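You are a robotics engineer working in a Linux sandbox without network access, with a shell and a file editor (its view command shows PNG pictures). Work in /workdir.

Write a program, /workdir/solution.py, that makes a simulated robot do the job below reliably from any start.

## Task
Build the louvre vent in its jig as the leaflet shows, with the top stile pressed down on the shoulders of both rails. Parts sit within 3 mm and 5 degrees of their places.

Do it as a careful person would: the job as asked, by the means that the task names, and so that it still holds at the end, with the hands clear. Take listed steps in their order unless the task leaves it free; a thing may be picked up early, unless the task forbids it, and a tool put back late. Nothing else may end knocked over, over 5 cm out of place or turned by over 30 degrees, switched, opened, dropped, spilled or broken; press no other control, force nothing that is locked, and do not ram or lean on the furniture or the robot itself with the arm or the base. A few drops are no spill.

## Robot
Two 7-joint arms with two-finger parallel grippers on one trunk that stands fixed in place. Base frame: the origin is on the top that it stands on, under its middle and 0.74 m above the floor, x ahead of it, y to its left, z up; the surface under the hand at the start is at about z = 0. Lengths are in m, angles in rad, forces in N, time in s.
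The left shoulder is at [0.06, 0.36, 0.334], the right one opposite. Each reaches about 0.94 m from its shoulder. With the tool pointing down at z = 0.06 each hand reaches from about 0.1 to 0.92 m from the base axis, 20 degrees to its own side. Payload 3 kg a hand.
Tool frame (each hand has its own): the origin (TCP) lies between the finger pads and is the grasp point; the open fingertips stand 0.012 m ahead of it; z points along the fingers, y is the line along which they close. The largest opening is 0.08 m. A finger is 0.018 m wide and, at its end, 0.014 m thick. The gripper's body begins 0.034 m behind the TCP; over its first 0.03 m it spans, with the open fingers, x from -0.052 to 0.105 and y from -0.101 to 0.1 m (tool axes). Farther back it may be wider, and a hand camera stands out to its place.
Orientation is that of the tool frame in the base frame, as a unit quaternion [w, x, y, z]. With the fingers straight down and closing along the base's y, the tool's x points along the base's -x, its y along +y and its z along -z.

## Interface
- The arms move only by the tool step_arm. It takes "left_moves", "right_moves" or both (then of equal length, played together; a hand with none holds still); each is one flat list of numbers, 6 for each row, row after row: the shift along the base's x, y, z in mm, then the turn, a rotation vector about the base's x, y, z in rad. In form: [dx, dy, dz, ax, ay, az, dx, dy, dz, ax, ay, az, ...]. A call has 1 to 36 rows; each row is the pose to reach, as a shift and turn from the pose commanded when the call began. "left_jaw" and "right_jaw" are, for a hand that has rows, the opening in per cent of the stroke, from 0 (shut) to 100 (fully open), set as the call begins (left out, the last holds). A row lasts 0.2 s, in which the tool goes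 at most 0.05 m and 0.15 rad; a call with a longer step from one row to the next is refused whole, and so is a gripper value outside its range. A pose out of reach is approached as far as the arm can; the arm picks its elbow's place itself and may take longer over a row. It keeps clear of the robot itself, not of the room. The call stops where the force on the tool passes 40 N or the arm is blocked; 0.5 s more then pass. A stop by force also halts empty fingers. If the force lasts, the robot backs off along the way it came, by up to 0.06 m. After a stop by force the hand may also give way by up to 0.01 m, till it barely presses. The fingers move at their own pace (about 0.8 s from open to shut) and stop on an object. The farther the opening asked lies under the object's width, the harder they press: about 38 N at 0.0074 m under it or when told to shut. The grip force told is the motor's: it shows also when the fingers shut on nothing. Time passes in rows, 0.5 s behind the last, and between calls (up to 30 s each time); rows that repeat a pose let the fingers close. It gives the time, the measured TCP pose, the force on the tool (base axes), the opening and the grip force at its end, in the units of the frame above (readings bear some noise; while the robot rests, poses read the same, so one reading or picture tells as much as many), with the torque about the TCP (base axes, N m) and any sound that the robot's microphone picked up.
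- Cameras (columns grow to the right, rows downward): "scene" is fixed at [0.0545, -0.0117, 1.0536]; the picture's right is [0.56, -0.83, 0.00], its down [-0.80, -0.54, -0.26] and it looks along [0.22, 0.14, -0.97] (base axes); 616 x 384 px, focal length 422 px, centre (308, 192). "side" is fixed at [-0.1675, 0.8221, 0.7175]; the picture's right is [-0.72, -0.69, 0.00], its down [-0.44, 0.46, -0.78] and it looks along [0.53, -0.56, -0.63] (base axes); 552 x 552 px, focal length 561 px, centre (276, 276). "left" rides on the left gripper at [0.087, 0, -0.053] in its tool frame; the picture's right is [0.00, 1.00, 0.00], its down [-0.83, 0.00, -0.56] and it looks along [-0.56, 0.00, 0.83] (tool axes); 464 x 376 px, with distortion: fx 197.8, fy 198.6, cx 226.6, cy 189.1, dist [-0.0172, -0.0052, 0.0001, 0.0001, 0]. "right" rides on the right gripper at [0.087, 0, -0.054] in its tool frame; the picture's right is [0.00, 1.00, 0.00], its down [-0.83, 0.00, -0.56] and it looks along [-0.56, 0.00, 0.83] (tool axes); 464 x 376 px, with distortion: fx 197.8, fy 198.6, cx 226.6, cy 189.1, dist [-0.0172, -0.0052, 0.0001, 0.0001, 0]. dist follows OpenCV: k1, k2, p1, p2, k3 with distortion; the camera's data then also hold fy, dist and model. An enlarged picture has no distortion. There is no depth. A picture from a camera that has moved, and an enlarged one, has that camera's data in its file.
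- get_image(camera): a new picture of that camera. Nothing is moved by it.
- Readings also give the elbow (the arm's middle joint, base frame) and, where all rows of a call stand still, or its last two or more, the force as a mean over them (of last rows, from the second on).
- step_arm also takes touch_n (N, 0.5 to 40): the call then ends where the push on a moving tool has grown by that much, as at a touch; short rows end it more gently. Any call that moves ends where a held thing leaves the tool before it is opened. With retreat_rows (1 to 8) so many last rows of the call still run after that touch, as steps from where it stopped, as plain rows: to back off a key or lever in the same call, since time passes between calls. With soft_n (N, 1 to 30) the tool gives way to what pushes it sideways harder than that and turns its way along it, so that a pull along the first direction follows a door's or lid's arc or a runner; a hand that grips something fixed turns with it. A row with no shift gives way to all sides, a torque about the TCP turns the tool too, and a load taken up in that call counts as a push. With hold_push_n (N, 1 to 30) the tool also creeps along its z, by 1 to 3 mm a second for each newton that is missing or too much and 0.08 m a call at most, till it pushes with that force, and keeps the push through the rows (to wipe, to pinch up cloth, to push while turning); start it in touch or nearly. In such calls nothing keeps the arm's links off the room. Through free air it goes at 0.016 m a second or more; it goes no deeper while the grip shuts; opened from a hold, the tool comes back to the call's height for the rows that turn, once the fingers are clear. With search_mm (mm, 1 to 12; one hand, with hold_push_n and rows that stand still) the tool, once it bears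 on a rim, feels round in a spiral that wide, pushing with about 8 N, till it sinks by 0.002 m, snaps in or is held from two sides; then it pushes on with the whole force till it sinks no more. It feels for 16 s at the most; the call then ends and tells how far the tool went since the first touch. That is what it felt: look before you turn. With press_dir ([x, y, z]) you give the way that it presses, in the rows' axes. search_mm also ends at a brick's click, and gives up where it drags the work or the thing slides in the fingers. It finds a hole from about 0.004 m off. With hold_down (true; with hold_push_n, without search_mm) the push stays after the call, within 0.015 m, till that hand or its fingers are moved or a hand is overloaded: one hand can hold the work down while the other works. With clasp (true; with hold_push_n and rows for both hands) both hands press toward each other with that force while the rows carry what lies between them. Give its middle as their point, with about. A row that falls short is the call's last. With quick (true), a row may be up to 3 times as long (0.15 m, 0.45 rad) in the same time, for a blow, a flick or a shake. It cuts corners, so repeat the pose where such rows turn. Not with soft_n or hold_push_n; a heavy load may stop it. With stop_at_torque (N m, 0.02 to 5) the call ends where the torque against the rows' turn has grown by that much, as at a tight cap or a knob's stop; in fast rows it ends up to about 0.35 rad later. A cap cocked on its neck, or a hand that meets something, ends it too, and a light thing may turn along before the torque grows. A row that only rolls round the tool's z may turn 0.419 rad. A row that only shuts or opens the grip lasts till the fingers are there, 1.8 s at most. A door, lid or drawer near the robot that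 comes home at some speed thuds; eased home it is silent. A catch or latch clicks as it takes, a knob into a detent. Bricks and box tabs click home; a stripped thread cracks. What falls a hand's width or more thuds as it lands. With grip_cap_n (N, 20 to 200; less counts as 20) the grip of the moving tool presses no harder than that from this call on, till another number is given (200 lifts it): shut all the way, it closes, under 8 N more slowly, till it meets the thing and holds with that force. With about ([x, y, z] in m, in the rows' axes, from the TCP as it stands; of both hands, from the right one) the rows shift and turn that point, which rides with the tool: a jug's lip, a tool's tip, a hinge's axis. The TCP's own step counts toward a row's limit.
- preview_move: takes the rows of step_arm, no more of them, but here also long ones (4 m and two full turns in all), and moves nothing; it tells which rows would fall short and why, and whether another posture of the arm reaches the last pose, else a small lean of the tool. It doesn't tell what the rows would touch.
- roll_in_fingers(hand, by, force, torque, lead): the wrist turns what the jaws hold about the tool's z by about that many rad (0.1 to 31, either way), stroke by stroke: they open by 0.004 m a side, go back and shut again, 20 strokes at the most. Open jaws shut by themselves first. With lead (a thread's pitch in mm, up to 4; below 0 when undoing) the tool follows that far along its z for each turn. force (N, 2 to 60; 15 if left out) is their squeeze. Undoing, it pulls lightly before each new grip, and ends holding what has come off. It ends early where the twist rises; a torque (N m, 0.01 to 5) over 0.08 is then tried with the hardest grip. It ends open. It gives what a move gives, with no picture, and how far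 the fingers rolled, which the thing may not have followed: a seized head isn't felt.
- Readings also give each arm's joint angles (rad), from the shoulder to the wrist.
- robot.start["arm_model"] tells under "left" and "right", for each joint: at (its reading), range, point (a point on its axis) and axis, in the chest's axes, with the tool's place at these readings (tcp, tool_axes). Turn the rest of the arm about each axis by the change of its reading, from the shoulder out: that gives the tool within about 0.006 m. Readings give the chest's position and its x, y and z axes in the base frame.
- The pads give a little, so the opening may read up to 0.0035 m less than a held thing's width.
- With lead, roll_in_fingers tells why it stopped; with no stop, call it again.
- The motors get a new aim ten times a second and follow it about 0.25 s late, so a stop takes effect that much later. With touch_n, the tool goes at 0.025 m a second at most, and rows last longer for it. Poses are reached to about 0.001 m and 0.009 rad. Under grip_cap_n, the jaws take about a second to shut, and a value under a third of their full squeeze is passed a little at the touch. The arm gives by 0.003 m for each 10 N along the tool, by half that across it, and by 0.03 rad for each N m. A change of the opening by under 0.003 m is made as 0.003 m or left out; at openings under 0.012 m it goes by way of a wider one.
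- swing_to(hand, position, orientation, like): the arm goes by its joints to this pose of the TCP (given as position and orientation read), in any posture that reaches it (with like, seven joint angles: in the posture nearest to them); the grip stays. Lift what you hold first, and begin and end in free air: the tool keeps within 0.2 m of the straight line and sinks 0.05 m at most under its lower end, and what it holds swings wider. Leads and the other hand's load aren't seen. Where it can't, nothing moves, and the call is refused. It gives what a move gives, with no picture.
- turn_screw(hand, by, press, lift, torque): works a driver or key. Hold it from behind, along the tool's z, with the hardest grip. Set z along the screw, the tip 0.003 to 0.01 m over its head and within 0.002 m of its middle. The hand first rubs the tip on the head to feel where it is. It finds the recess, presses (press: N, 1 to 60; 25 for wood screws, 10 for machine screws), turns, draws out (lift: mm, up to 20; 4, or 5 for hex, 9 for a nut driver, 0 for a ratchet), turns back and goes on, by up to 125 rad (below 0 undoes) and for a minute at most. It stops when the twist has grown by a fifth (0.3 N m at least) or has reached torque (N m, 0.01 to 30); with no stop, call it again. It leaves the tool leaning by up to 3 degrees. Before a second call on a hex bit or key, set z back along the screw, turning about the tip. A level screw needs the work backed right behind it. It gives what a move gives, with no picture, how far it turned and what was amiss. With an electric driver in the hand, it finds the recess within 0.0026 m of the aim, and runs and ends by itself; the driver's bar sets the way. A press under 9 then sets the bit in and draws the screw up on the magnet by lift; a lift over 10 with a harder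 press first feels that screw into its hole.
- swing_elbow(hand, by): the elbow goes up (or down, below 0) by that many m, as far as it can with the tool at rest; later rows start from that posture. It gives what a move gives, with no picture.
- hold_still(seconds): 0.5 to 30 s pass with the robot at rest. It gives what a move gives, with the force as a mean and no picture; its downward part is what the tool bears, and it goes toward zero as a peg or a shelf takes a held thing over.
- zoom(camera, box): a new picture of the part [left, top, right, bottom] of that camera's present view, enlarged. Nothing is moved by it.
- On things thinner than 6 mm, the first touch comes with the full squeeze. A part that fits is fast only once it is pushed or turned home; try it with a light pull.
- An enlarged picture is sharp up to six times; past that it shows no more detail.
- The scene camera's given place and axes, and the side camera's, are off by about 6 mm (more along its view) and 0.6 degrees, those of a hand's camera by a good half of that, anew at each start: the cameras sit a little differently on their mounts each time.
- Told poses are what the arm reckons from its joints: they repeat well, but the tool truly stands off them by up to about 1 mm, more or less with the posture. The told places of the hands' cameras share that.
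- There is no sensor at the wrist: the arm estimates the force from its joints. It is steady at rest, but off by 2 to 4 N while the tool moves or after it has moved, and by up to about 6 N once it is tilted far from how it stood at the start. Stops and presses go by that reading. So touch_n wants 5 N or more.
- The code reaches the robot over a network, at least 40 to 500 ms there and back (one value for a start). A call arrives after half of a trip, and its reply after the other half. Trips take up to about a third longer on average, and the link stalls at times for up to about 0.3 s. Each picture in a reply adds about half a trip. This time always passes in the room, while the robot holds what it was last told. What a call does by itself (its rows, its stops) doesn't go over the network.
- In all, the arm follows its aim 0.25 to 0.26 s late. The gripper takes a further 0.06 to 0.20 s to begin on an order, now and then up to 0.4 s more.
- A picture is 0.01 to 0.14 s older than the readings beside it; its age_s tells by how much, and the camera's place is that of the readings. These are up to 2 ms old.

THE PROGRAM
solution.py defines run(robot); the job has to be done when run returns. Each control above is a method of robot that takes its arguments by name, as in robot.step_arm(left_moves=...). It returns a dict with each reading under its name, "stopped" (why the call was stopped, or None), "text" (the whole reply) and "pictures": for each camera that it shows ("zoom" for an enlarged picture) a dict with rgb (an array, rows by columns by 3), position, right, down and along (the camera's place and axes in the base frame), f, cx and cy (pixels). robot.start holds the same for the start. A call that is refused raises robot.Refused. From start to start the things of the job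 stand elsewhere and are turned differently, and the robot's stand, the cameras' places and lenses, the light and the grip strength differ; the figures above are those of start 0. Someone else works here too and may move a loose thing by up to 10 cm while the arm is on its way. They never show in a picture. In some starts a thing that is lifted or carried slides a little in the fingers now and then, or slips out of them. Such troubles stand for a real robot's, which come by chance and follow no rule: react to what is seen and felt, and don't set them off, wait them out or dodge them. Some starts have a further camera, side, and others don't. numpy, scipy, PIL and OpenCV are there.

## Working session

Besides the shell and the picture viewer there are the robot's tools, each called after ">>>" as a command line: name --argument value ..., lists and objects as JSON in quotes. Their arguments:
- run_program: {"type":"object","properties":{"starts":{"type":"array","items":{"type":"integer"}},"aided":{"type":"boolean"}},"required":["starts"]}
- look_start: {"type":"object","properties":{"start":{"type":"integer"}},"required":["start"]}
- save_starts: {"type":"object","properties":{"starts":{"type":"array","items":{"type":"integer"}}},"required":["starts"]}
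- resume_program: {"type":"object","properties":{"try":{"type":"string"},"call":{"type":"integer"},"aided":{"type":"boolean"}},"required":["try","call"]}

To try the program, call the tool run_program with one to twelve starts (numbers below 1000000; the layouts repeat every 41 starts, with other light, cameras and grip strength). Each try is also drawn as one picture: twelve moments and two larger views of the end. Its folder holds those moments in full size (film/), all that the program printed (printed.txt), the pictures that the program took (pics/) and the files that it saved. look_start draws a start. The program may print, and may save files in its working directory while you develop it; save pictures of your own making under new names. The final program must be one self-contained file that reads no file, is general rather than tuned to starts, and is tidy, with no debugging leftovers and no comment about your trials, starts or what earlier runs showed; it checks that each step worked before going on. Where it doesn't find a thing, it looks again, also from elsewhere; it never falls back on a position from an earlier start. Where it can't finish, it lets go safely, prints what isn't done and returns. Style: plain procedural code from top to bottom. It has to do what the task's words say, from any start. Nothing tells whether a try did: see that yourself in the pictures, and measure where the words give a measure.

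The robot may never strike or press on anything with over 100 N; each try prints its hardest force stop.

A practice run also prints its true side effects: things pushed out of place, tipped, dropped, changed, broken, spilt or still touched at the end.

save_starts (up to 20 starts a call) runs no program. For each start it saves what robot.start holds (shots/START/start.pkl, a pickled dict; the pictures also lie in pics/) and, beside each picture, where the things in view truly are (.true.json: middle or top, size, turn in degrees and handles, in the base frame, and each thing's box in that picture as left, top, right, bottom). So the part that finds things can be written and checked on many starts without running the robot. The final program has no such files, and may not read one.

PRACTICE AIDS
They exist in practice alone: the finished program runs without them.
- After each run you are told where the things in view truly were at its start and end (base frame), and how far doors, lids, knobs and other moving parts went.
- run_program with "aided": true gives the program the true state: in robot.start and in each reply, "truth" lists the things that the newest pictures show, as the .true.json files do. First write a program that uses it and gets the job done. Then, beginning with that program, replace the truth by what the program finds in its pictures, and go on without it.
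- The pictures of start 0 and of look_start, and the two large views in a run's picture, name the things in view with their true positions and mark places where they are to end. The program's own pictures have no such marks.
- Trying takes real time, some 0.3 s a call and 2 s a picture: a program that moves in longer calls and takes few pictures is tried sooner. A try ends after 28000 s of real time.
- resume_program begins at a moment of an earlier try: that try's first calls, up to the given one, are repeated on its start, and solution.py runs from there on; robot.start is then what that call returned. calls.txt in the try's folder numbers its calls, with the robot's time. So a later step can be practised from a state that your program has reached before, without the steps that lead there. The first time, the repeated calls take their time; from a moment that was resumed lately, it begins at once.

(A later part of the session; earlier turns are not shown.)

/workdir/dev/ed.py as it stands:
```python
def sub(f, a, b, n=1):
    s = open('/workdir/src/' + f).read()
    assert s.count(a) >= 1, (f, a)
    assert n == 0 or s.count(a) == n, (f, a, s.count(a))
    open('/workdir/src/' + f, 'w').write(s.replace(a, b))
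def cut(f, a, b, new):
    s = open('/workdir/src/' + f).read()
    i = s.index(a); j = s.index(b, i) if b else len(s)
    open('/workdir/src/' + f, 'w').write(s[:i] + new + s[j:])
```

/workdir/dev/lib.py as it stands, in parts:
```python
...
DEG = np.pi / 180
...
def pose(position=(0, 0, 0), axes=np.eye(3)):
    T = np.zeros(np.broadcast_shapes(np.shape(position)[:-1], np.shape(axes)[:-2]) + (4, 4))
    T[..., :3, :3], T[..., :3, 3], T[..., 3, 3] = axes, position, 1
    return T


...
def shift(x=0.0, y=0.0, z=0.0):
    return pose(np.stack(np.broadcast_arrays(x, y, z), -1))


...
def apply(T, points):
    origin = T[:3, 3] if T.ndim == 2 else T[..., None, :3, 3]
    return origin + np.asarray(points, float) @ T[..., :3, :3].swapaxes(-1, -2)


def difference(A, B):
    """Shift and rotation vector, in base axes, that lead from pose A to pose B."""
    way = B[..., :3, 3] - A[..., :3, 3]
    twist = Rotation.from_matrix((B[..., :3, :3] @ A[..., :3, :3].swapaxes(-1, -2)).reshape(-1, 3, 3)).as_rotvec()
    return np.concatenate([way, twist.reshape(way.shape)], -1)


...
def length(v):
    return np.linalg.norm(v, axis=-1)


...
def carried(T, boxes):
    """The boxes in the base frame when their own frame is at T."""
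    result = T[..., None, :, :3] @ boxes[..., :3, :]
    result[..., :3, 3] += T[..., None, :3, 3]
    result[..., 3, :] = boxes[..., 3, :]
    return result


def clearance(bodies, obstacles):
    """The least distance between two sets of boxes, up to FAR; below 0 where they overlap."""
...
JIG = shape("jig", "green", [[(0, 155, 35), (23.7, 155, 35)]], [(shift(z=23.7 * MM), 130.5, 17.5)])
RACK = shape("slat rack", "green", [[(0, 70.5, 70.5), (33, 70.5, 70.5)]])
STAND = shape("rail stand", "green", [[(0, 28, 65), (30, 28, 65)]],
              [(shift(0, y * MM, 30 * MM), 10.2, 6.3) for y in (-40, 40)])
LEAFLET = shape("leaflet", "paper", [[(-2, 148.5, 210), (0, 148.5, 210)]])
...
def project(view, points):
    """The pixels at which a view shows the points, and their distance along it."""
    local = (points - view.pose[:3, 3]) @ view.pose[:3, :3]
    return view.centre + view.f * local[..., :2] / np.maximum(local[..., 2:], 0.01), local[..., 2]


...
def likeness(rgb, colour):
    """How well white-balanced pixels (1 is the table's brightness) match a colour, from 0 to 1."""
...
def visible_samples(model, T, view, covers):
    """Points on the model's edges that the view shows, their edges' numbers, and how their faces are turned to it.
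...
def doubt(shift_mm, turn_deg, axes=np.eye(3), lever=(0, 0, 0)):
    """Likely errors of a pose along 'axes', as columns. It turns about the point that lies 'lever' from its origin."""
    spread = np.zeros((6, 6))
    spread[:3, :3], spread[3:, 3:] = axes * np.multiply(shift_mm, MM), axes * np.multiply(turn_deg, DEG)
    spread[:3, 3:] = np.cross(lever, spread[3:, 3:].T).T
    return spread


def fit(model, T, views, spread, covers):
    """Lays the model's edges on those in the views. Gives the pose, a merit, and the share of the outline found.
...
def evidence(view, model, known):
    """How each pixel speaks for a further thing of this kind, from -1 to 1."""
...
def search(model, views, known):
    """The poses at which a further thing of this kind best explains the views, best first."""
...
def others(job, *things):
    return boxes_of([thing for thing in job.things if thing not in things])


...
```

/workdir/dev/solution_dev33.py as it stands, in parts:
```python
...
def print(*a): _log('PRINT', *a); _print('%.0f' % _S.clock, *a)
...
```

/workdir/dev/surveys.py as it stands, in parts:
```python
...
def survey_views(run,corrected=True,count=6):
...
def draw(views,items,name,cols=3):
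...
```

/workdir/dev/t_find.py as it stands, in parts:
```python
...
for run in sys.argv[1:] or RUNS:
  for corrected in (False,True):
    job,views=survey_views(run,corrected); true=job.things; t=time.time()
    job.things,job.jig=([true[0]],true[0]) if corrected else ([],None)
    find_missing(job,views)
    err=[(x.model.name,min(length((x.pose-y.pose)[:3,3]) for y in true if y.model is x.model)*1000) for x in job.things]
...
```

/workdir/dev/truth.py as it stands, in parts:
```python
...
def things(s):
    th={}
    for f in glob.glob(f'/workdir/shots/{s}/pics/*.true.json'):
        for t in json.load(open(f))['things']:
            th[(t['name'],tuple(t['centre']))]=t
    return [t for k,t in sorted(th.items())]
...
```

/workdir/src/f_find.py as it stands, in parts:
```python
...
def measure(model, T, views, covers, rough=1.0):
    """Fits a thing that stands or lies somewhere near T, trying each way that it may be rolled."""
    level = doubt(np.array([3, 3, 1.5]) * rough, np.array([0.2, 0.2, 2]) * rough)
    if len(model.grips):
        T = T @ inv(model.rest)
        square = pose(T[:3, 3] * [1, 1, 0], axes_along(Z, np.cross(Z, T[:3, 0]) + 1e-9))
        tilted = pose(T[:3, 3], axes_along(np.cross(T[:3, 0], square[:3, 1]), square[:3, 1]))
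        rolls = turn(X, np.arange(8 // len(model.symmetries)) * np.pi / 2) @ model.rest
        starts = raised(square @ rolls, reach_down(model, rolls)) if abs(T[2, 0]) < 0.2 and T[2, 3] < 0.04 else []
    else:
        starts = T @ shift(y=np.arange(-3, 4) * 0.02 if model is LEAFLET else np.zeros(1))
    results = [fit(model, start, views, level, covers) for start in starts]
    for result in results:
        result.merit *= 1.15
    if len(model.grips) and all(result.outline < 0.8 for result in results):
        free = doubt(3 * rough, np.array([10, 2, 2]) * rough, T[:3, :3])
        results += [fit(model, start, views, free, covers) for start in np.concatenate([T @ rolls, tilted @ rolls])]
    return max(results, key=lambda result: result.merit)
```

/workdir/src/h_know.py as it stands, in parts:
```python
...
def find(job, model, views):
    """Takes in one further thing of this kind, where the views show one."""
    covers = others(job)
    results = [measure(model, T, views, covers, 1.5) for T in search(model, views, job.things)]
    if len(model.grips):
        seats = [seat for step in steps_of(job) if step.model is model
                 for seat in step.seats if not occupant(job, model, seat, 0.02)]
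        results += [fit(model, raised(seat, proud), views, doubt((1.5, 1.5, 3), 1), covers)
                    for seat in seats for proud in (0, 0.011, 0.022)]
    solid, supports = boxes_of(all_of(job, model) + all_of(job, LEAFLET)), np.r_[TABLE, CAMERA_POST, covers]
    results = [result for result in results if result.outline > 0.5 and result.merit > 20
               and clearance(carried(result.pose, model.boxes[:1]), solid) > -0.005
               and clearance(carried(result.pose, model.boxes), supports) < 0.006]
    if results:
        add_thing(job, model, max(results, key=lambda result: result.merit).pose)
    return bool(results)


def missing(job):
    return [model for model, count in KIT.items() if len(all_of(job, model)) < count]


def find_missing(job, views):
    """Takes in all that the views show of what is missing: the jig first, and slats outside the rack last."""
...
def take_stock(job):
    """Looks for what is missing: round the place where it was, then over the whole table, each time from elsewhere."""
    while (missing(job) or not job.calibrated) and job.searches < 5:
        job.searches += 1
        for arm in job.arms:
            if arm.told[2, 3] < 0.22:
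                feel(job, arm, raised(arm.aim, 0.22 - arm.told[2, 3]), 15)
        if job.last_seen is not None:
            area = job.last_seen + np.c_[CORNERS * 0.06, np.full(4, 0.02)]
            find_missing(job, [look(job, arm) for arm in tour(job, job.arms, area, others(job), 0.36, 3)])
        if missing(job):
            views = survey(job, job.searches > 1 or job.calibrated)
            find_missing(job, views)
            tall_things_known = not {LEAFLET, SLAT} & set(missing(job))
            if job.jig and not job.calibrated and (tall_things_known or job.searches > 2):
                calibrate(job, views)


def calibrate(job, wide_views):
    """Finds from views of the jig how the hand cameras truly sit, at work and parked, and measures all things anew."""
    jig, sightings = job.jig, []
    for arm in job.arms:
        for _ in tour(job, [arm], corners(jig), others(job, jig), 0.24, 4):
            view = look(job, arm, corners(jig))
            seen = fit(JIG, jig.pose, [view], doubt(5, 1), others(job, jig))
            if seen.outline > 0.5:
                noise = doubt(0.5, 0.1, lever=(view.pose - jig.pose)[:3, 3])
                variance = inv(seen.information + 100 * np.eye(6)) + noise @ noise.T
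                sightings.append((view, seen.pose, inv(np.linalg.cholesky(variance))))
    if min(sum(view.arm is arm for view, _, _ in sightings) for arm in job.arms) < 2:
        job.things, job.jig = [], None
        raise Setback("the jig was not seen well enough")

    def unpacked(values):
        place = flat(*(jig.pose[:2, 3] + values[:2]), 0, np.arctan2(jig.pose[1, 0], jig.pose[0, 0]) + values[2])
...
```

```bash
cd /workdir; sed -n 1,48p runs/038_start87/log.txt | cut -c1-330; cd runs/038_start87; python3 - <<'EOF'
import cv2, glob, numpy as np
fs=sorted(glob.glob('f0*calibrate_jig.jpg'))
ims=[cv2.resize(cv2.imread(f),(400,324)) for f in fs]
while len(ims)%4: ims.append(ims[0]*0)
cv2.imwrite('/tmp/cal87.png',np.vstack([np.hstack(ims[i:i+4]) for i in range(0,len(ims),4)]))
EOF
```

```text
   2.2 survey False
  27.7 found (33 s)  missing []
  66.3 fit calibrate jig f001 out 0.48 sides 0.75 n 54 merit 91 d [-1.1 -1.2 -3. ] [-0.2 -0.1  0.2] 
  69.0 fit calibrate jig f002 out 0.53 sides 0.64 n 77 merit 90 d [-1.8 -2.5 -2.7] [-0.  -0.   0.3] 
  69.0 SWING left off [-0.09, -0.0, 0.09, 0.0, -0.01, -0.0, 0.01]
  72.5 fit calibrate jig f003 out 0.57 sides 0.73 n 100 merit 101 d [-1.9 -0.4 -1.5] [0.3 0.  0.3] 
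  78.0 fit calibrate jig f004 out 0.54 sides 0.64 n 110 merit 119 d [ 0.2  2.4 -2.5] [ 0.4 -0.3  0.2] 
  92.1 fit calibrate jig f005 out 0.86 sides 0.86 n 99 merit 96 d [-3.3 -1.6  3.2] [ 0.2 -0.1  0.4] 
  95.0 fit calibrate jig f006 out 0.62 sides 0.73 n 117 merit 128 d [-8.4 -5.4 -1.2] [0.2 0.2 0.3] 
  98.4 fit calibrate jig f007 out 0.40 sides 0.80 n 139 merit 155 d [-1.4  0.5  2.8] [ 0.1 -0.   0.1] 
 101.9 fit calibrate jig f008 out 0.58 sides 0.76 n 123 merit 130 d [ 1.1 -0.1  1.1] [0.  0.3 0.5] 
 106.0 fit calibrate jig f009 out 0.88 sides 0.88 n 162 merit 163 d [-3.3  4.7 -5.6] [ 0.5  0.2 -0.1] 
 106.0 fit calibrate jig f010 out 0.53 sides 0.75 n 132 merit 140 d [-3.2 -0.8 -0.7] [-0.1  0.   0.3] 
 106.0 found (28 s) slat rack [ 410. -298.    1.]; slat [ 369. -245.   87.]; slat [ 453. -348.   85.]; slat [ 369. -297.   86.]; slat [ 452. -247.   87.]; slat [ 453. -297.   87.]; slat [ 369. -352.   85.]; rail stand [412. 290.   2.]; leaflet [629.   1. 139.]; stile [511. -82.  17.]; stile [413. -22.  18.]; rail [364. 190.  22.
 106.0 calibrated jig [335.4 -34.6   0. ] [array([ 0.6, -0.4,  0.8,  4.8, -2. , -1.3]), array([-1.7,  2. ,  7.4,  2.1, -1.7,  1.4])] parked [array([ 0.2,  0.3,  0.4, -8.1,  3.4,  3.1]), array([-0. ,  0. ,  0.1, -1.7, -4.2,  2. ])]
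 106.0 study stile
 106.0   SWING right off [0.07, -0.0, -0.08, -0.0, 0.01, 0.0, -0.01]
 141.2   measure stile f011 out 0.98 sides 0.98 merit 322 [414.1 -24.2  13.5] up [-0.  0.  1.] 
 141.2 pick left stile at [414.1 -24.2  13.5] grip [ 0.  0. 14.] z[ 0.  0. -1.] y[ 0. -1.  0.] cost 2.1
 157.4   fit look_again stile f012 out 0.97 sides 0.97 n 100 merit 148 d [-1.4  1.1 -1.2] [0.2 0.  0. ] 
 164.4   closed left gap 33.8 of 34.0
 167.6   fit measure_load stile f013 out 0.98 sides 0.98 n 164 merit 204 d [-0.1 -0.1  0.4] [-1.1 -0.1  0.3] 
 167.6 put left the bottom stile cost 0.7
 172.1   fit measure_load stile f014 out 0.88 sides 0.92 n 194 merit 222 d [ 0.1 -0.1 -1.3] [0.9 0.  0.3] 
 176.5   fit measure_load stile f015 out 0.98 sides 0.98 n 179 merit 219 d [ 0.  -0.1  1.8] [-0.8  0.   0.2] 
 180.5   feel left F 18 short 20.6 at [335.2 -33.7  45.1] force [-1.6  0.5  0.6] load [335.2 -34.3  31.6]
 180.5   wiggle left
 187.3   feel left F 15 short 20.3 at [335.1 -34.   44.8] force [-1.6 -0.8  0.2] load [335.1 -34.6  31.3]
 187.3   wiggle left
 194.0   feel left F 15 short 20.2 at [335.  -33.9  44.7] force [-0.5 -0.6  0.4] load [335.  -34.5  31.2]
 195.5   fit measure_load stile f016 out 0.98 sides 0.98 n 176 merit 222 d [ 0.2 -0.   0.8] [-4.   0.   0.1] 
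 197.3   fit measure_load stile f017 out 0.98 sides 0.98 n 171 merit 216 d [ 0.3 -0.   0.2] [-0.1  0.  -0. ] 
 201.2   feel left F 18 short 20.9 at [335.1 -35.3  44.4] force [-0.1 -0.3  0.2] load [335.3 -35.   31.9]
 201.2   wiggle left
 207.9   feel left F 15 short 20.7 at [335.3 -35.1  44.2] force [-0.2 -0.6  0.5] load [335.6 -34.7  31.7]
 207.9   wiggle left
 214.7   feel left F 15 short 20.3 at [335.4 -34.9  43.8] force [-0.2 -0.6  0.7] load [335.7 -34.6  31.3]
 216.3 PRINT the bottom stile did not go in
 216.3 put left the bottom stile cost 1.3
 219.6   fit measure_load stile f018 out 0.84 sides 0.92 n 178 merit 214 d [-0.1 -0.6 -1.2] [-3.   0.  -0.1] 
 223.1   fit measure_load stile f019 out 0.98 sides 0.98 n 163 merit 208 d [0.3 0.4 1.9] [-1.   0.  -0.2] 
 224.5   fit measure_load stile f020 out 0.98 sides 0.98 n 163 merit 209 d [ 0.4 -0.2  0.1] [-0.2  0.  -0.1] 
 228.4   feel left F 18 short 21.0 at [335.3 -35.6  43.6] force [-2.9  1.5  6.6] load [335.7 -34.8  32. ]
 228.4   wiggle left
 235.3   feel left F 15 short 20.7 at [335.3 -36.   43.3] force [-0.6  0.   0.7] load [335.7 -35.2  31.7]
 235.3   wiggle left
 242.0   feel left F 15 short 20.3 at [335.  -35.5  42.9] force [-1.2 -1.1  0.7] load [335.4 -34.6  31.3]
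 243.6   fit measure_load stile f021 out 0.98 sides 0.98 n 157 merit 211 d [ 0.3 -0.3  0.6] [-4.1  0.  -0.2] 
```

View /tmp/cal87.png

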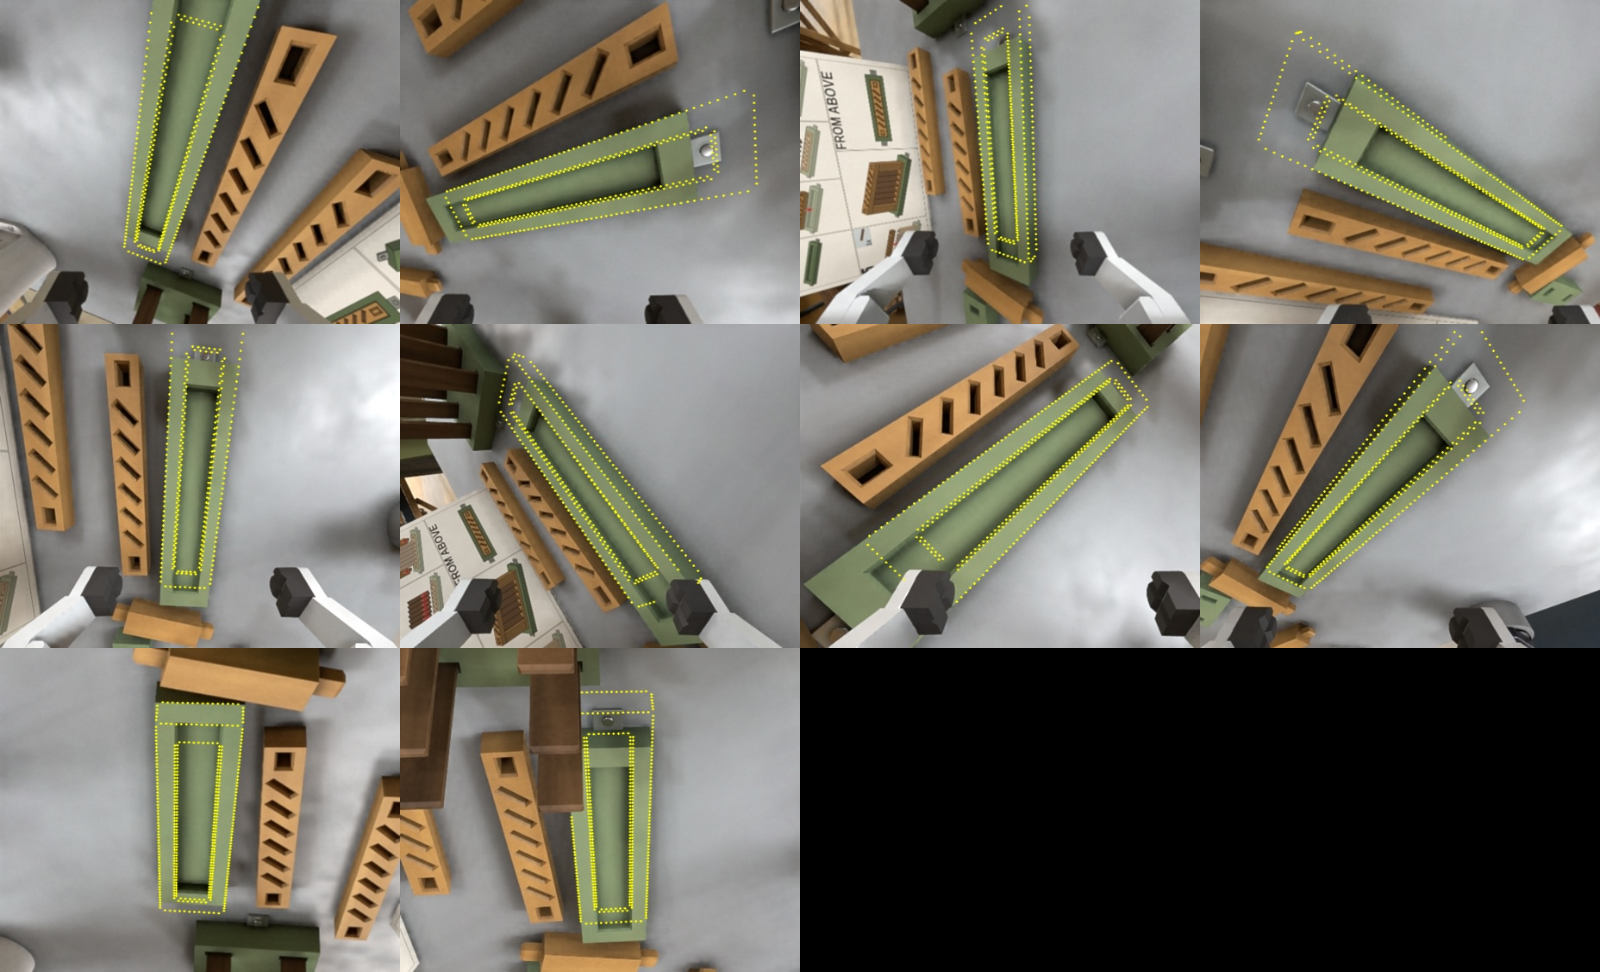

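```bash
cd /workdir; cat dev/surveys.py; for d in runs/025_* runs/029_* runs/033_* runs/038_*; do echo -n "$(basename $d) "; grep 'fit calibrate jig' $d/log.txt | awk '{printf "%s ", $7}'; echo; done; ls runs/038_start87/pics | head -20
```

```text
from world import *
import json,glob,re,os
from PIL import Image
def survey_views(run,corrected=True,count=6):
    d=f'/workdir/runs/{run}/'; s=int(run.split('start')[1])%41
    job=world(s); log=open(d+'log.txt').read()
    t_end=float([l for l in log.splitlines() if 'found' in l][0].split()[0])
    m=re.search(r'calibrated jig \[[^]]*\] \[array\(\[([^]]*)\]\), array\(\[([^]]*)\]\)\]',log)
    corr=[moved(np.eye(4),np.array(eval(g))/1000) if corrected else np.eye(4) for g in m.groups()]
    times={int(l.split()[0]):float(l.split()[1]) for l in open(d+'calls.txt') if l[0].isdigit()}
    S=pickle.load(open(d+'swings.pkl','rb')); views=[]; white={}
    for f in sorted(glob.glob(d+'pics/*_zoom.json'),key=lambda f:int(os.path.basename(f).split('_')[0])):
        n=int(os.path.basename(f).split('_')[0])
        if len(views)>=count: break
        p=json.load(open(f))
        if p['f']>210*np.array(Image.open(f[:-4]+'png')).shape[1]/464: break
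        told=pose(p['position'],Rotation.from_matrix(np.array([p['right'],p['down'],p['along']]).T).as_matrix())
        last=min((x for x in S if x['t1']<=t_end+1),key=lambda x:length(difference(tool_at(job.arms[x['arm']=='right'],x['q1'])@MOUNT,told))); k=last['arm']=='right'; arm=job.arms[k]
        arm.joints,arm.other.joints=last['q1'],last['other']
        covers=[gripper_boxes(tool_at(arm,arm.joints),0.08)[:5],link_boxes(arm,arm.joints)[:4],arm.base,CAMERA_POST,gripper_boxes(tool_at(arm.other,arm.other.joints),0.08),link_boxes(arm.other,arm.other.joints),arm.other.base]
        v=Record(arm=arm,told=told,pose=told@corr[k],f=p['f'],centre=np.array([p['cx'],p['cy']])-0.5,rgb=cv2.GaussianBlur(np.array(Image.open(f[:-4]+'png').convert('RGB')).astype(np.float32),(0,0),0.6),covers=np.concatenate(covers))
        if k not in white: white[k]=table_colour(v)
        v.rgb/=white[k]; views.append(v)
    return job,views
def draw(views,items,name,cols=3):
    ims=[]
    for v in views:
        im=np.clip(v.rgb*130,0,255).astype(np.uint8)[...,::-1].copy()
        for model,T,col in items:
            for e in model.edges[~model.hollow]:
                p,dd=project(v,apply(T,e[:2]))
                if dd.min()>0.02: cv2.line(im,*[tuple(np.clip(np.round(x),-9999,9999).astype(int).tolist()) for x in p],col,1,cv2.LINE_AA)
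        ims.append(cv2.resize(im,(464,376)))
    while len(ims)%cols: ims.append(ims[0]*0)
    cv2.imwrite(name,np.vstack([np.hstack(ims[i:i+cols]) for i in range(0,len(ims),cols)]))
RUNS=sorted(os.path.basename(os.path.dirname(f)) for f in glob.glob('/workdir/runs/*/swings.pkl'))
025_start43 0.96 0.96 0.93 0.97 0.95 0.96 0.92 0.96 0.95 0.93 
025_start45 0.95 0.96 0.98 0.93 0.97 0.95 0.97 0.92 0.96 0.92 
025_start59 0.97 0.98 0.97 0.98 0.97 0.95 0.96 0.96 0.85 0.92 
025_start60 0.98 0.97 0.84 0.93 0.96 0.95 0.97 0.97 0.83 0.93 
025_start61 0.98 0.97 0.88 0.96 0.98 0.98 0.94 0.97 0.95 0.95 
025_start62 0.95 0.97 0.95 0.95 0.98 0.96 0.96 0.91 0.90 0.90 
025_start64 0.95 0.98 0.77 0.96 0.98 0.96 0.94 0.96 0.97 0.95 
025_start65 0.95 0.98 0.97 0.98 0.98 0.82 0.95 0.93 0.87 0.93 
025_start66 0.96 0.98 0.98 0.96 0.96 0.96 0.95 0.97 0.93 0.91 
025_start67 0.96 0.98 0.84 0.89 0.95 0.88 0.96 0.83 0.95 0.92 
025_start69 0.96 0.97 0.91 0.97 0.95 0.95 0.97 0.95 0.75 0.93 
025_start70 0.96 0.97 0.94 0.94 0.97 0.98 0.93 0.98 0.95 0.92 
029_start46 0.97 0.97 0.97 0.94 0.97 0.81 0.96 0.91 0.96 0.95 
029_start71 0.95 0.97 0.95 0.91 0.98 0.96 0.96 0.91 0.92 0.93 
029_start72 0.94 0.96 0.83 0.91 0.97 0.98 0.98 0.93 0.97 0.96 
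029_start73 0.97 0.87 0.97 0.88 0.97 0.96 0.94 0.85 0.89 0.94 
029_start74 0.95 0.91 0.85 0.93 0.97 0.80 0.91 0.96 0.92 0.93 
029_start75 0.95 0.98 0.97 0.96 0.97 0.88 0.96 0.91 0.95 0.95 
029_start76 0.95 0.95 0.97 0.96 0.95 0.96 0.93 0.97 0.91 0.93 
029_start77 0.97 0.96 0.97 0.94 0.96 0.82 0.96 0.91 0.95 0.93 
029_start78 0.97 0.96 0.96 0.96 0.95 0.96 0.93 0.94 0.93 0.93 
029_start79 0.95 0.97 0.97 0.96 0.97 0.95 0.91 0.97 0.88 0.94 
029_start80 0.94 0.98 0.97 0.93 0.97 0.98 0.93 0.95 0.86 0.94 
029_start82 0.97 0.97 0.95 0.98 0.97 0.98 0.85 0.98 0.93 0.95 
033_start109 0.95 0.96 0.94 0.97 0.80 0.95 0.95 0.97 0.89 0.89 
033_start41 0.95 0.93 0.96 0.97 0.96 0.72 0.98 0.81 0.92 0.93 
033_start49 0.94 0.97 0.97 0.96 0.96 0.98 0.96 0.93 0.78 0.94 
033_start50 0.97 0.96 0.97 0.94 0.98 0.77 0.96 0.94 0.98 0.94 
033_start53 0.92 0.98 0.95 0.98 0.95 0.94 0.96 0.97 0.97 0.97 
033_start54 0.95 0.97 0.93 0.92 0.97 0.96 0.91 0.94 0.95 0.93 
033_start57 0.90 0.98 0.93 0.93 0.97 0.96 0.91 0.94 0.88 0.94 
033_start63 0.89 0.94 0.96 0.96 0.98 0.97 0.96 0.97 0.95 0.95 
033_start83 0.97 0.95 0.97 0.93 0.97 0.98 0.90 0.93 0.93 0.93 
033_start84 0.98 0.96 0.96 0.95 0.98 0.98 0.93 0.91 0.94 0.93 
033_start85 0.95 0.96 0.97 0.94 0.98 0.92 0.96 0.94 0.97 0.95 
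033_start86 0.97 0.97 0.98 0.95 0.96 0.96 0.96 0.92 0.93 0.92 
038_start100 0.95 0.95 0.98 0.98 0.96 0.96 0.88 0.98 0.96 0.93 
038_start101 0.96 0.97 0.95 0.96 0.98 0.98 0.95 0.93 0.82 0.92 
038_start102 0.98 0.96 0.91 0.96 0.98 0.98 0.87 0.98 0.94 0.94 
038_start103 0.96 0.95 0.97 0.97 0.96 0.96 0.94 0.92 0.92 0.91 
038_start87 0.48 0.53 0.57 0.54 0.86 0.62 0.40 0.58 0.88 0.53 
038_start88 0.97 0.96 0.96 0.94 0.95 0.96 0.85 0.88 0.92 0.95 
038_start89 0.96 0.94 0.92 0.80 0.97 0.86 0.95 0.77 0.90 0.94 
038_start92 0.98 0.98 0.79 0.96 0.98 0.90 0.96 0.91 0.97 0.95 
038_start93 0.96 0.97 0.91 0.97 0.97 0.98 0.86 0.87 0.94 0.96 
038_start96 0.95 0.96 0.94 0.96 0.95 0.91 0.96 0.97 0.88 0.94 
038_start97 0.96 0.92 0.97 0.96 0.97 0.98 0.98 0.86 0.97 0.96 
038_start99 0.95 0.96 0.85 0.92 0.96 0.97 0.96 0.96 0.89 0.94 
000_left.json
000_left.png
000_right.json
000_right.png
000_scene.json
000_scene.png
000_side.json
000_side.png
007_zoom.json
007_zoom.png
009_zoom.json
009_zoom.png
013_zoom.json
013_zoom.png
019_zoom.json
019_zoom.png
021_zoom.json
021_zoom.png
025_zoom.json
025_zoom.png
```

```bash
cd /workdir; cat > dev/t_jig.py <<'EOF'
import sys,time
from surveys import *
np.seterr(all='ignore'); np.set_printoptions(precision=0,suppress=True,linewidth=200)
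for run in sys.argv[1:]:
    try: job,views=survey_views(run,False)
    except Exception as e: print(run,'skip',repr(e)[:50]); continue
    true=job.things; t=time.time(); job.things,job.jig=[],None; out=[]
    for m in (JIG,RACK,STAND):
        if find(job,m,views):
            x=job.things[-1]; job.jig=job.things[0]
            out.append('%s %s'%(m.name,min(((x.pose-y.pose)[:3,3]*1000 for y in true if y.model is m),key=length)))
        else: out.append(m.name+' MISSING')
    print(run,len(views),'  '.join(out),'%.0f s'%(time.time()-t),flush=True)
EOF
export OMP_NUM_THREADS=1; cd dev; python3 t_jig.py 038_start87; cd ..
python3 - <<'EOF'
import sys; sys.path.insert(0,'dev')
from ed import *
sub('f_find.py','''        starts = T @ shift(y=np.arange(-3, 4) * 0.02 if model is LEAFLET else np.zeros(1))
''','''        starts = T @ pose(np.outer(np.arange(-3, 4) * 0.02, np.eye(3)[model.half.argmax()]))
''')
sub('f_find.py','''    """Fits a thing that stands or lies somewhere near T, trying each way that it may be rolled."""
''','''    """Fits a thing that is somewhere near T: a part in each way that it may be rolled, else all along its length."""
''')
sub('h_know.py','''            if seen.outline > 0.5:
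                noise''','''            if seen.outline > 0.7:
                noise''')
sub('h_know.py','''        if missing(job):
            views = survey''','''        if missing(job) or not job.calibrated:
            views = survey''')
EOF
./build.sh; cd dev; python3 t_jig.py 038_start87
R=$(cd ../runs; ls -d 025_* 029_* 033_* 038_*); A=$(echo "$R" | awk 'NR%2'); B=$(echo "$R" | awk 'NR%2==0'); (timeout 520 python3 t_jig.py $A > /tmp/ja.txt 2>&1 &); timeout 520 python3 t_jig.py $B > /tmp/jb.txt 2>&1; sleep 5; cat /tmp/ja.txt /tmp/jb.txt | sort | tr -s ' ' | cut -c1-120
```

```text
038_start87 6 jig [  1. -95.   3.]  slat rack [-0.  3.  2.]  rail stand [ 3. -1.  1.] 4 s
038_start87 6 jig [  2. -27.   3.]  slat rack [-1.  3.  2.]  rail stand [ 3. -2.  1.] 10 s
025_start43 6 jig [-2. 1. -1.] slat rack [-4. -0. -3.] rail stand [-0. 0. 1.] 10 s
025_start45 6 jig [-1. -3. 4.] slat rack [-1. -6. 2.] rail stand [-0. -3. 3.] 8 s
025_start59 6 jig [ 3. -2. -0.] slat rack MISSING rail stand [ 1. -2. -0.] 10 s
025_start60 6 jig [-0. -0. 1.] slat rack [-1. 0. 1.] rail stand [-0. -2. 1.] 11 s
025_start61 6 jig [ 0. 0. -2.] slat rack [-0. -4. -2.] rail stand [ 1. 1. -2.] 10 s
025_start62 6 jig [ 4. 2. -2.] slat rack [ 5. -3. -3.] rail stand [ 2. 2. -0.] 11 s
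025_start64 6 jig [-3. -6. 0.] slat rack [ 0. -3. 1.] rail stand [-1. -7. 0.] 9 s
025_start65 6 jig [-0. -0. 3.] slat rack [ 0. 3. -0.] rail stand [-1. 2. 1.] 10 s
025_start66 6 jig [ 4. 4. -3.] slat rack [ 4. 3. -3.] rail stand [ 1. 2. -0.] 10 s
025_start67 6 jig [ 0. -7. 3.] slat rack MISSING rail stand [ 1. -8. -0.] 11 s
025_start69 6 jig [ 3. 2. -4.] slat rack [ 3. 2. -2.] rail stand [ 2. 1. -2.] 10 s
025_start70 6 jig [ 0. -7. 1.] slat rack MISSING rail stand [-1. -6. 1.] 9 s
029_start46 6 jig [-1. -1. -5.] slat rack [-2. 2. -2.] rail stand [-3. -1. -2.] 9 s
029_start71 6 jig [-1. -0. -3.] slat rack [ 0. -2. -3.] rail stand [-1. -1. -1.] 9 s
029_start72 6 jig [-4. -1. -4.] slat rack [-1. -2. -4.] rail stand [-3. -2. -3.] 9 s
029_start73 6 jig [-1. -2. -0.] slat rack [-0. -3. -1.] rail stand [-1. -0. -1.] 11 s
029_start74 6 jig [-3. -7. 0.] slat rack [-4. -6. 0.] rail stand [-3. -6. -1.] 10 s
029_start75 6 jig [ 3. 0. -0.] slat rack [-1. -1. -0.] rail stand [ 3. 1. -0.] 8 s
029_start76 6 jig [-0. -3. -4.] slat rack [-1. -3. 0.] rail stand [-1. -6. -2.] 11 s
029_start77 6 jig [-0. -5. -2.] slat rack [-0. -6. -1.] rail stand [-0. -4. -2.] 10 s
029_start78 6 jig [-1. -2. -1.] slat rack [-2. -1. 0.] rail stand [-2. -1. -1.] 9 s
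029_start79 6 jig [ 5. 1. -2.] slat rack [ 6. -0. -2.] rail stand [ 4. 1. -2.] 9 s
029_start80 6 jig [ 7. -1. -2.] slat rack MISSING rail stand [-1. -2. -1.] 9 s
029_start82 6 jig [ 3. 4. -1.] slat rack [-3. 3. -2.] rail stand [2. 4. 0.] 9 s
033_start109 6 jig [-3. 1. 0.] slat rack [-3. -2. -3.] rail stand [-3. 2. -0.] 8 s
033_start41 6 jig [-2. -4. 3.] slat rack [-3. -4. 3.] rail stand [-2. -5. 2.] 9 s
033_start49 6 jig [-0. 2. 0.] slat rack [-0. 4. -3.] rail stand [-1. 3. 1.] 10 s
033_start50 6 jig [-2. -1. -2.] slat rack [-4. -2. -1.] rail stand [-2. -1. -2.] 10 s
033_start53 6 jig [-1. -0. -4.] slat rack [-1. -2. -1.] rail stand [-0. -2. -3.] 9 s
033_start54 6 jig [ 3. -3. -5.] slat rack [-1. -1. -3.] rail stand [ 2. -3. -2.] 11 s
033_start57 6 jig [-4. 3. -1.] slat rack [-3. 1. -2.] rail stand [-1. 3. -3.] 10 s
033_start63 6 jig [-2. -2. 3.] slat rack [-2. -3. 0.] rail stand [-4. -4. -2.] 9 s
033_start83 6 jig [-3. 1. -3.] slat rack [-2. -0. -4.] rail stand [-4. 2. -2.] 10 s
033_start84 6 jig [ 2. -3. 1.] slat rack [ 3. -4. 0.] rail stand [ 2. -2. -0.] 9 s
033_start85 6 jig [ 0. -2. 2.] slat rack [ 1. -2. 1.] rail stand [-0. -3. 2.] 10 s
033_start86 6 jig [ 1. -6. -4.] slat rack [ 1. -6. -2.] rail stand [ 1. -5. -3.] 8 s
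038_start100 6 jig [-0. 1. 2.] slat rack [-0. -2. 0.] rail stand [-1. 1. 1.] 11 s
038_start101 6 jig [-0. 3. 1.] slat rack MISSING rail stand [-2. -8. 1.] 8 s
038_start102 6 jig [-1. -5. -1.] slat rack [-1. -6. 0.] rail stand [-0. -4. -2.] 9 s
038_start103 6 jig [-1. -3. -5.] slat rack [-1. -4. -4.] rail stand [-1. -2. -3.] 10 s
038_start87 6 jig [ 2. -27. 3.] slat rack [-1. 3. 2.] rail stand [ 3. -2. 1.] 11 s
038_start88 6 jig [ 3. 0. -1.] slat rack [-5. 0. -0.] rail stand [2. 0. 0.] 10 s
038_start89 6 jig [2. 4. 4.] slat rack [ 1. 1. -1.] rail stand [3. 5. 1.] 11 s
038_start92 6 jig [-1. 5. 2.] slat rack [-2. 3. -1.] rail stand [-1. 1. -1.] 9 s
038_start93 6 jig [-4. 1. -4.] slat rack [-4. -5. 0.] rail stand [-4. 2. -2.] 10 s
038_start96 6 jig [-0. 3. 3.] slat rack [-3. 0. 1.] rail stand [-1. 2. 4.] 10 s
038_start99 6 jig [-2. 4. -0.] slat rack [ 1. 2. -4.] rail stand [-2. 3. 1.] 9 s
```

```bash
cd /workdir/dev; export OMP_NUM_THREADS=1; cat > t_jig2.py <<'EOF'
import sys,time
from surveys import *
np.seterr(all='ignore'); np.set_printoptions(precision=0,suppress=True,linewidth=200)
run=sys.argv[1]; model={'jig':JIG,'rack':RACK}[sys.argv[2]]
job,views=survey_views(run,False); true=job.things; job.things,job.jig=[],None
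if model is RACK: find(job,JIG,views)
Tt=[t for t in true if t.model is model][0].pose
level=doubt(np.array([3,3,1.5])*1.5,np.array([.2,.2,2])*1.5)
r=fit(model,Tt,views,level,others(job)); print('from truth',difference(Tt,r.pose)[:3]*1000,'merit %.0f out %.2f sides %.2f'%(r.merit,r.outline,r.sides))
C=search(model,views,job.things); items=[]
for T in C:
    print('cand',(T-Tt)[:3,3]*1000,'yaw %.0f'%(np.arctan2(T[1,0],T[0,0])/DEG))
    for k in range(-3,4):
        r=fit(model,T@shift(k*0.02),views,level,others(job)); print('    ',(r.pose-Tt)[:3,3]*1000,'merit %.0f out %.2f sides %.2f'%(r.merit,r.outline,r.sides))
draw(views,[(model,T,c) for T,c in zip(C,[(0,0,255),(0,255,255),(255,0,0),(255,0,255)])],'/tmp/j.png')
maps=[evidence(v,model,job.things) for v in views]
cv2.imwrite('/tmp/jm.png',np.vstack([np.hstack([cv2.resize((m*127+128).clip(0,255).astype(np.uint8),(464,376)) for m in maps[i:i+3]]) for i in (0,3)]))
EOF
python3 t_jig2.py 025_start59 rack | head -18; python3 t_jig2.py 038_start87 jig
```

```text
from truth [ 2.  2. -2.] merit 31 out 0.49 sides 0.49
cand [4. 2. 0.] yaw -88
     [ 1. 62. -0.] merit -5 out 0.15 sides 0.15
     [ 2. 40. -1.] merit 1 out 0.21 sides 0.21
     [ 2. 19.  0.] merit 8 out 0.28 sides 0.28
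     [ 3.  2. -2.] merit 31 out 0.50 sides 0.50
     [ 3. -9. -2.] merit 20 out 0.39 sides 0.39
     [  4. -37.  -1.] merit 0 out 0.20 sides 0.20
     [  4. -60.  -0.] merit -3 out 0.12 sides 0.12
cand [3. 1. 0.] yaw 2
     [-55.  -0.  -1.] merit 3 out 0.23 sides 0.23
     [-38.   1.  -2.] merit 19 out 0.42 sides 0.42
     [-19.   1.  -2.] merit 10 out 0.31 sides 0.31
     [ 3.  2. -2.] merit 31 out 0.50 sides 0.50
     [22.  2. -2.] merit 5 out 0.25 sides 0.25
     [45.  2. -1.] merit 12 out 0.29 sides 0.29
     [64.  3. -0.] merit 3 out 0.23 sides 0.23
cand [25. -1.  0.] yaw -124
from truth [1. 6. 7.] merit 286 out 0.93 sides 0.93
cand [3. 8. 0.] yaw -90
     [ 2. 67.  3.] merit 180 out 0.40 sides 0.66
     [ 2. 46.  3.] merit 209 out 0.52 sides 0.74
     [ 2. 26.  4.] merit 234 out 0.73 sides 0.84
     [1. 6. 7.] merit 286 out 0.92 sides 0.92
     [ 2. -1.  3.] merit 260 out 0.84 sides 0.87
     [  2. -27.   3.] merit 221 out 0.63 sides 0.78
     [  1. -52.   4.] merit 188 out 0.45 sides 0.70
cand [ 3. 57.  0.] yaw -91
     [  2. 118.   3.] merit 121 out 0.41 sides 0.54
     [ 2. 98.  3.] merit 143 out 0.43 sides 0.59
     [ 2. 76.  3.] merit 172 out 0.45 sides 0.65
     [ 2. 57.  3.] merit 194 out 0.38 sides 0.67
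     [ 2. 34.  3.] merit 223 out 0.56 sides 0.78
     [1. 7. 7.] merit 285 out 0.91 sides 0.91
     [1. 6. 7.] merit 287 out 0.93 sides 0.93
cand [38. -1.  0.] yaw -84
     [30. 59.  1.] merit 11 out 0.22 sides 0.22
     [20. 36. -0.] merit 36 out 0.33 sides 0.33
     [29. 14.  0.] merit 40 out 0.43 sides 0.43
     [32. -0. -0.] merit 35 out 0.31 sides 0.31
     [ 56. -20.   3.] merit 58 out 0.28 sides 0.28
     [ 55. -40.   3.] merit 51 out 0.27 sides 0.27
     [ 55. -62.   3.] merit 43 out 0.30 sides 0.30
cand [  2. -92.   0.] yaw 89
     [   1. -152.    2.] merit 78 out 0.45 sides 0.45
     [   1. -130.    2.] merit 101 out 0.48 sides 0.51
     [   1. -111.    3.] merit 119 out 0.46 sides 0.54
     [  1. -95.   3.] merit 142 out 0.54 sides 0.60
     [  1. -72.   3.] merit 166 out 0.57 sides 0.67
     [  1. -52.   4.] merit 188 out 0.45 sides 0.70
     [  2. -27.   3.] merit 221 out 0.63 sides 0.78
```

View /tmp/j.png

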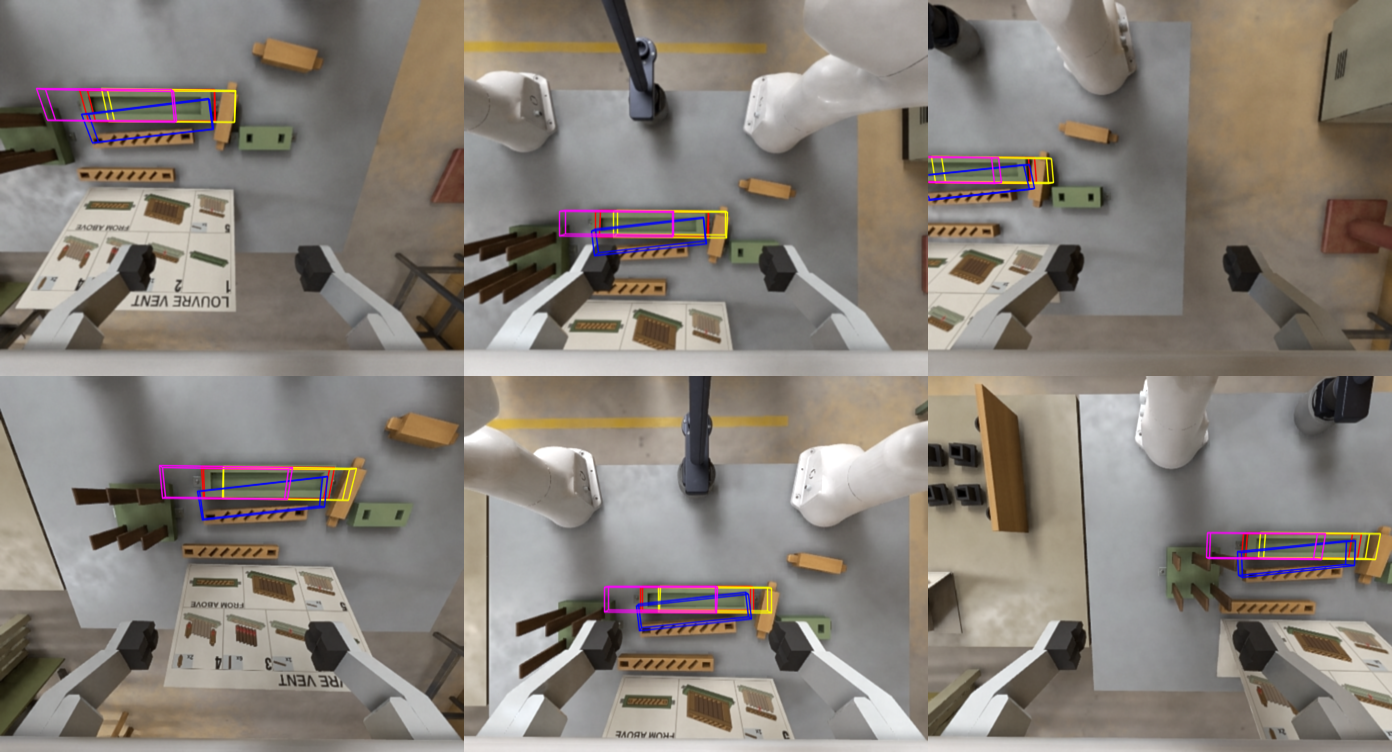

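```bash
cd /workdir; export OMP_NUM_THREADS=1; python3 - <<'EOF'
import sys; sys.path.insert(0,'dev')
from ed import *
sub('h_know.py','''               and clearance(carried(result.pose, model.boxes), supports) < 0.006]
''','''               and clearance(carried(result.pose, model.boxes), supports) < (0.006 if job.calibrated else 0.015)]
''')
sub('../dev/t_jig.py',"job.things,job.jig=[],None;","job.things,job.jig,job.calibrated=[],None,False;")
sub('../dev/t_find.py',"    find_missing(job,views)","    job.calibrated=corrected; find_missing(job,views)")
EOF
./build.sh; cd dev; python3 t_jig.py 038_start87
sed 's/for corrected in (False,True)/for corrected in (False,)/' t_find.py > t_find0.py
R=$(cd ../runs; ls -d 025_* 029_* 033_* 038_*); A=$(echo "$R" | awk 'NR%2'); B=$(echo "$R" | awk 'NR%2==0'); (python3 t_find0.py $A > /tmp/ja.txt 2>&1 &); python3 t_find0.py $B > /tmp/jb.txt 2>&1; sleep 25; cat /tmp/ja.txt /tmp/jb.txt | sort | awk '{print $1,$4,$5,$6,$7,$8,$(NF-1)}' | cut -c1-120
```

```text
038_start87 6 jig [1. 6. 7.]  slat rack [-1.  3.  2.]  rail stand [ 3. -1.  1.] 9 s
Still running in the background as job /tmp/bash_jobs.1000/63b972000dd7 (pid 11049).
```

```bash
sleep 30; cat /tmp/ja.txt /tmp/jb.txt | sort | sed 's/ False missing//; s/\[(.*)\]//' | awk '{printf "%s; ", $0} END {print ""}'
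```

```text
025_start43 [] max err 5.4 [] 33 s; 025_start45 [] max err 7.1  35 s; 025_start59 ['slat rack', 'slat'] max err 13.7  47 s; 025_start60 [] max err 2.5 [] 36 s; 025_start61 [] max err 6.5 [] 29 s; 025_start62 [] max err 8.2  33 s; 025_start64 [] max err 9.4  34 s; 025_start65 [] max err 4.3 [] 29 s; 025_start66 [] max err 6.3 [] 30 s; 025_start67 ['slat rack'] max err 9.0  44 s; 025_start69 [] max err 6.2 [] 30 s; 025_start70 ['slat rack', 'slat'] max err 19.9  41 s; 029_start46 [] max err 8.2  31 s; 029_start71 [] max err 5.3 [] 29 s; 029_start72 [] max err 6.1 [] 33 s; 029_start73 [] max err 4.0 [] 36 s; 029_start74 [] max err 8.3  32 s; 029_start75 [] max err 3.9 [] 35 s; 029_start76 [] max err 6.4 [] 28 s; 029_start77 [] max err 7.5  33 s; 029_start78 [] max err 3.0 [] 32 s; 029_start79 [] max err 7.8  34 s; 029_start80 ['slat rack', 'slat'] max err 499.9  49 s; 029_start82 [] max err 6.8 [] 33 s; 033_start109 [] max err 5.3 [] 34 s; 033_start41 [] max err 6.2 [] 34 s; 033_start49 [] max err 6.1 [] 35 s; 033_start50 [] max err 5.4 [] 35 s; 033_start53 [] max err 6.7 [] 37 s; 033_start54 [] max err 6.8 [] 37 s; 033_start57 [] max err 5.5 [] 33 s; 033_start63 [] max err 8.0  36 s; 033_start83 [] max err 10.6  33 s; 033_start84 [] max err 6.1 [] 32 s; 033_start85 [] max err 6.5 [] 32 s; 033_start86 [] max err 8.8  35 s; 038_start100 [] max err 4.4 [] 34 s; 038_start101 ['slat rack'] max err 14.1  52 s; 038_start102 [] max err 6.5 [] 33 s; 038_start103 [] max err 7.2  27 s; 038_start87 [] max err 15.7  33 s; 038_start88 [] max err 5.2 [] 31 s; 038_start89 [] max err 9.6  31 s; 038_start92 [] max err 5.9 [] 35 s; 038_start93 [] max err 31.0  34 s; 038_start96 [] max err 6.0 [] 36 s; 038_start97 [] max err 5.0 [] 33 s; 038_start99 [] max err 5.9 [] 37 s; 
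```

```bash
cd /workdir; grep -H 'found (' runs/025_*/log.txt runs/029_*/log.txt runs/033_*/log.txt runs/038_*/log.txt | grep -v 'missing \[\]' | sed 's/found (.* missing/missing/' | cut -c1-100; grep '029_start80\|038_start93\|038_start87\|025_start70' /tmp/ja.txt /tmp/jb.txt | cut -c1-260; cd dev; OMP_NUM_THREADS=1 python3 t_jig2.py 029_start80 rack | head -9; python3 - <<'EOF'
from surveys import *
np.seterr(all='ignore')
job,views=survey_views('029_start80',False); true=job.things
T=[t for t in true if t.model is RACK][0].pose
r=fit(RACK,T,views,doubt((4.5,4.5,2.2),(.3,.3,3)),np.zeros((0,4,4)))
ims=[]
for v in views:
    im=np.clip(v.rgb*150,0,255).astype(np.uint8)[...,::-1].copy()
    c=project(v,T[:3,3][None])[0][0].round().astype(int)
    lk=(likeness(v.rgb,'green')*255).astype(np.uint8)
    big=cv2.resize(im,None,fx=3,fy=3); lk=cv2.resize(cv2.cvtColor(lk,cv2.COLOR_GRAY2BGR),None,fx=3,fy=3)
    for p in project(v,apply(r.pose,visible_samples(RACK,r.pose,v,np.zeros((0,4,4)))[0]))[0]: cv2.circle(big,tuple(((p+.5)*3).round().astype(int).tolist()),1,(0,255,255),-1)
    ims.append(np.vstack([cv2.getRectSubPix(x,(260,260),tuple((c*3.).tolist())) for x in (big,lk)]))
cv2.imwrite('/tmp/r.png',np.hstack(ims))
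EOF
```

```text
runs/025_start59/log.txt:  34.1 missing ['slat rack', 'slat', 'leaflet']
runs/025_start59/log.txt:  99.9 missing ['leaflet']
runs/025_start59/log.txt: 146.1 missing ['leaflet']
runs/025_start59/log.txt: 212.1 missing ['leaflet']
runs/025_start59/log.txt: 272.4 missing ['leaflet']
runs/025_start59/log.txt: 326.9 missing ['leaflet']
runs/025_start59/log.txt: 375.2 missing ['leaflet']
runs/025_start59/log.txt: 422.3 missing ['leaflet']
runs/025_start59/log.txt: 468.2 missing ['leaflet']
runs/025_start59/log.txt: 480.6 missing ['leaflet']
runs/025_start59/log.txt: 525.8 missing ['leaflet']
runs/025_start59/log.txt: 574.2 missing ['leaflet']
runs/025_start59/log.txt: 609.9 missing ['leaflet']
runs/025_start59/log.txt: 754.6 missing ['leaflet']
runs/025_start67/log.txt:  29.9 missing ['slat rack', 'slat']
runs/025_start70/log.txt:  28.3 missing ['slat rack', 'slat']
runs/029_start80/log.txt:  32.9 missing ['slat rack', 'slat']
runs/038_start101/log.txt:  31.9 missing ['slat rack', 'slat']
/tmp/ja.txt:029_start80 False missing ['slat rack', 'slat'] max err 499.9 [('leaflet', 7), ('rail', 8), ('rail', 500), ('slat', 9)] 49 s
/tmp/ja.txt:038_start87 False missing [] max err 15.7 [('jig', 9), ('stile', 9), ('stile', 9), ('rail', 16)] 33 s
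/tmp/ja.txt:038_start93 False missing [] max err 31.0 [('slat', 7), ('stile', 31)] 34 s
/tmp/jb.txt:025_start70 False missing ['slat rack', 'slat'] max err 19.9 [('leaflet', 8), ('stile', 7), ('rail', 7), ('slat', 20), ('slat', 9)] 41 sTraceback (most recent call last):
  File "/workdir/dev/t_jig2.py", line 6, in <module>
    if model is RACK: find(job,JIG,views)
                      ~~~~^^^^^^^^^^^^^^^
  File "/workdir/dev/lib.py", line 1256, in find
    and clearance(carried(result.pose, model.boxes), supports) < (0.006 if job.calibrated else 0.015)]
                                                                           ^^^^^^^^^^^^^^
AttributeError: 'Record' object has no attribute 'calibrated'
```

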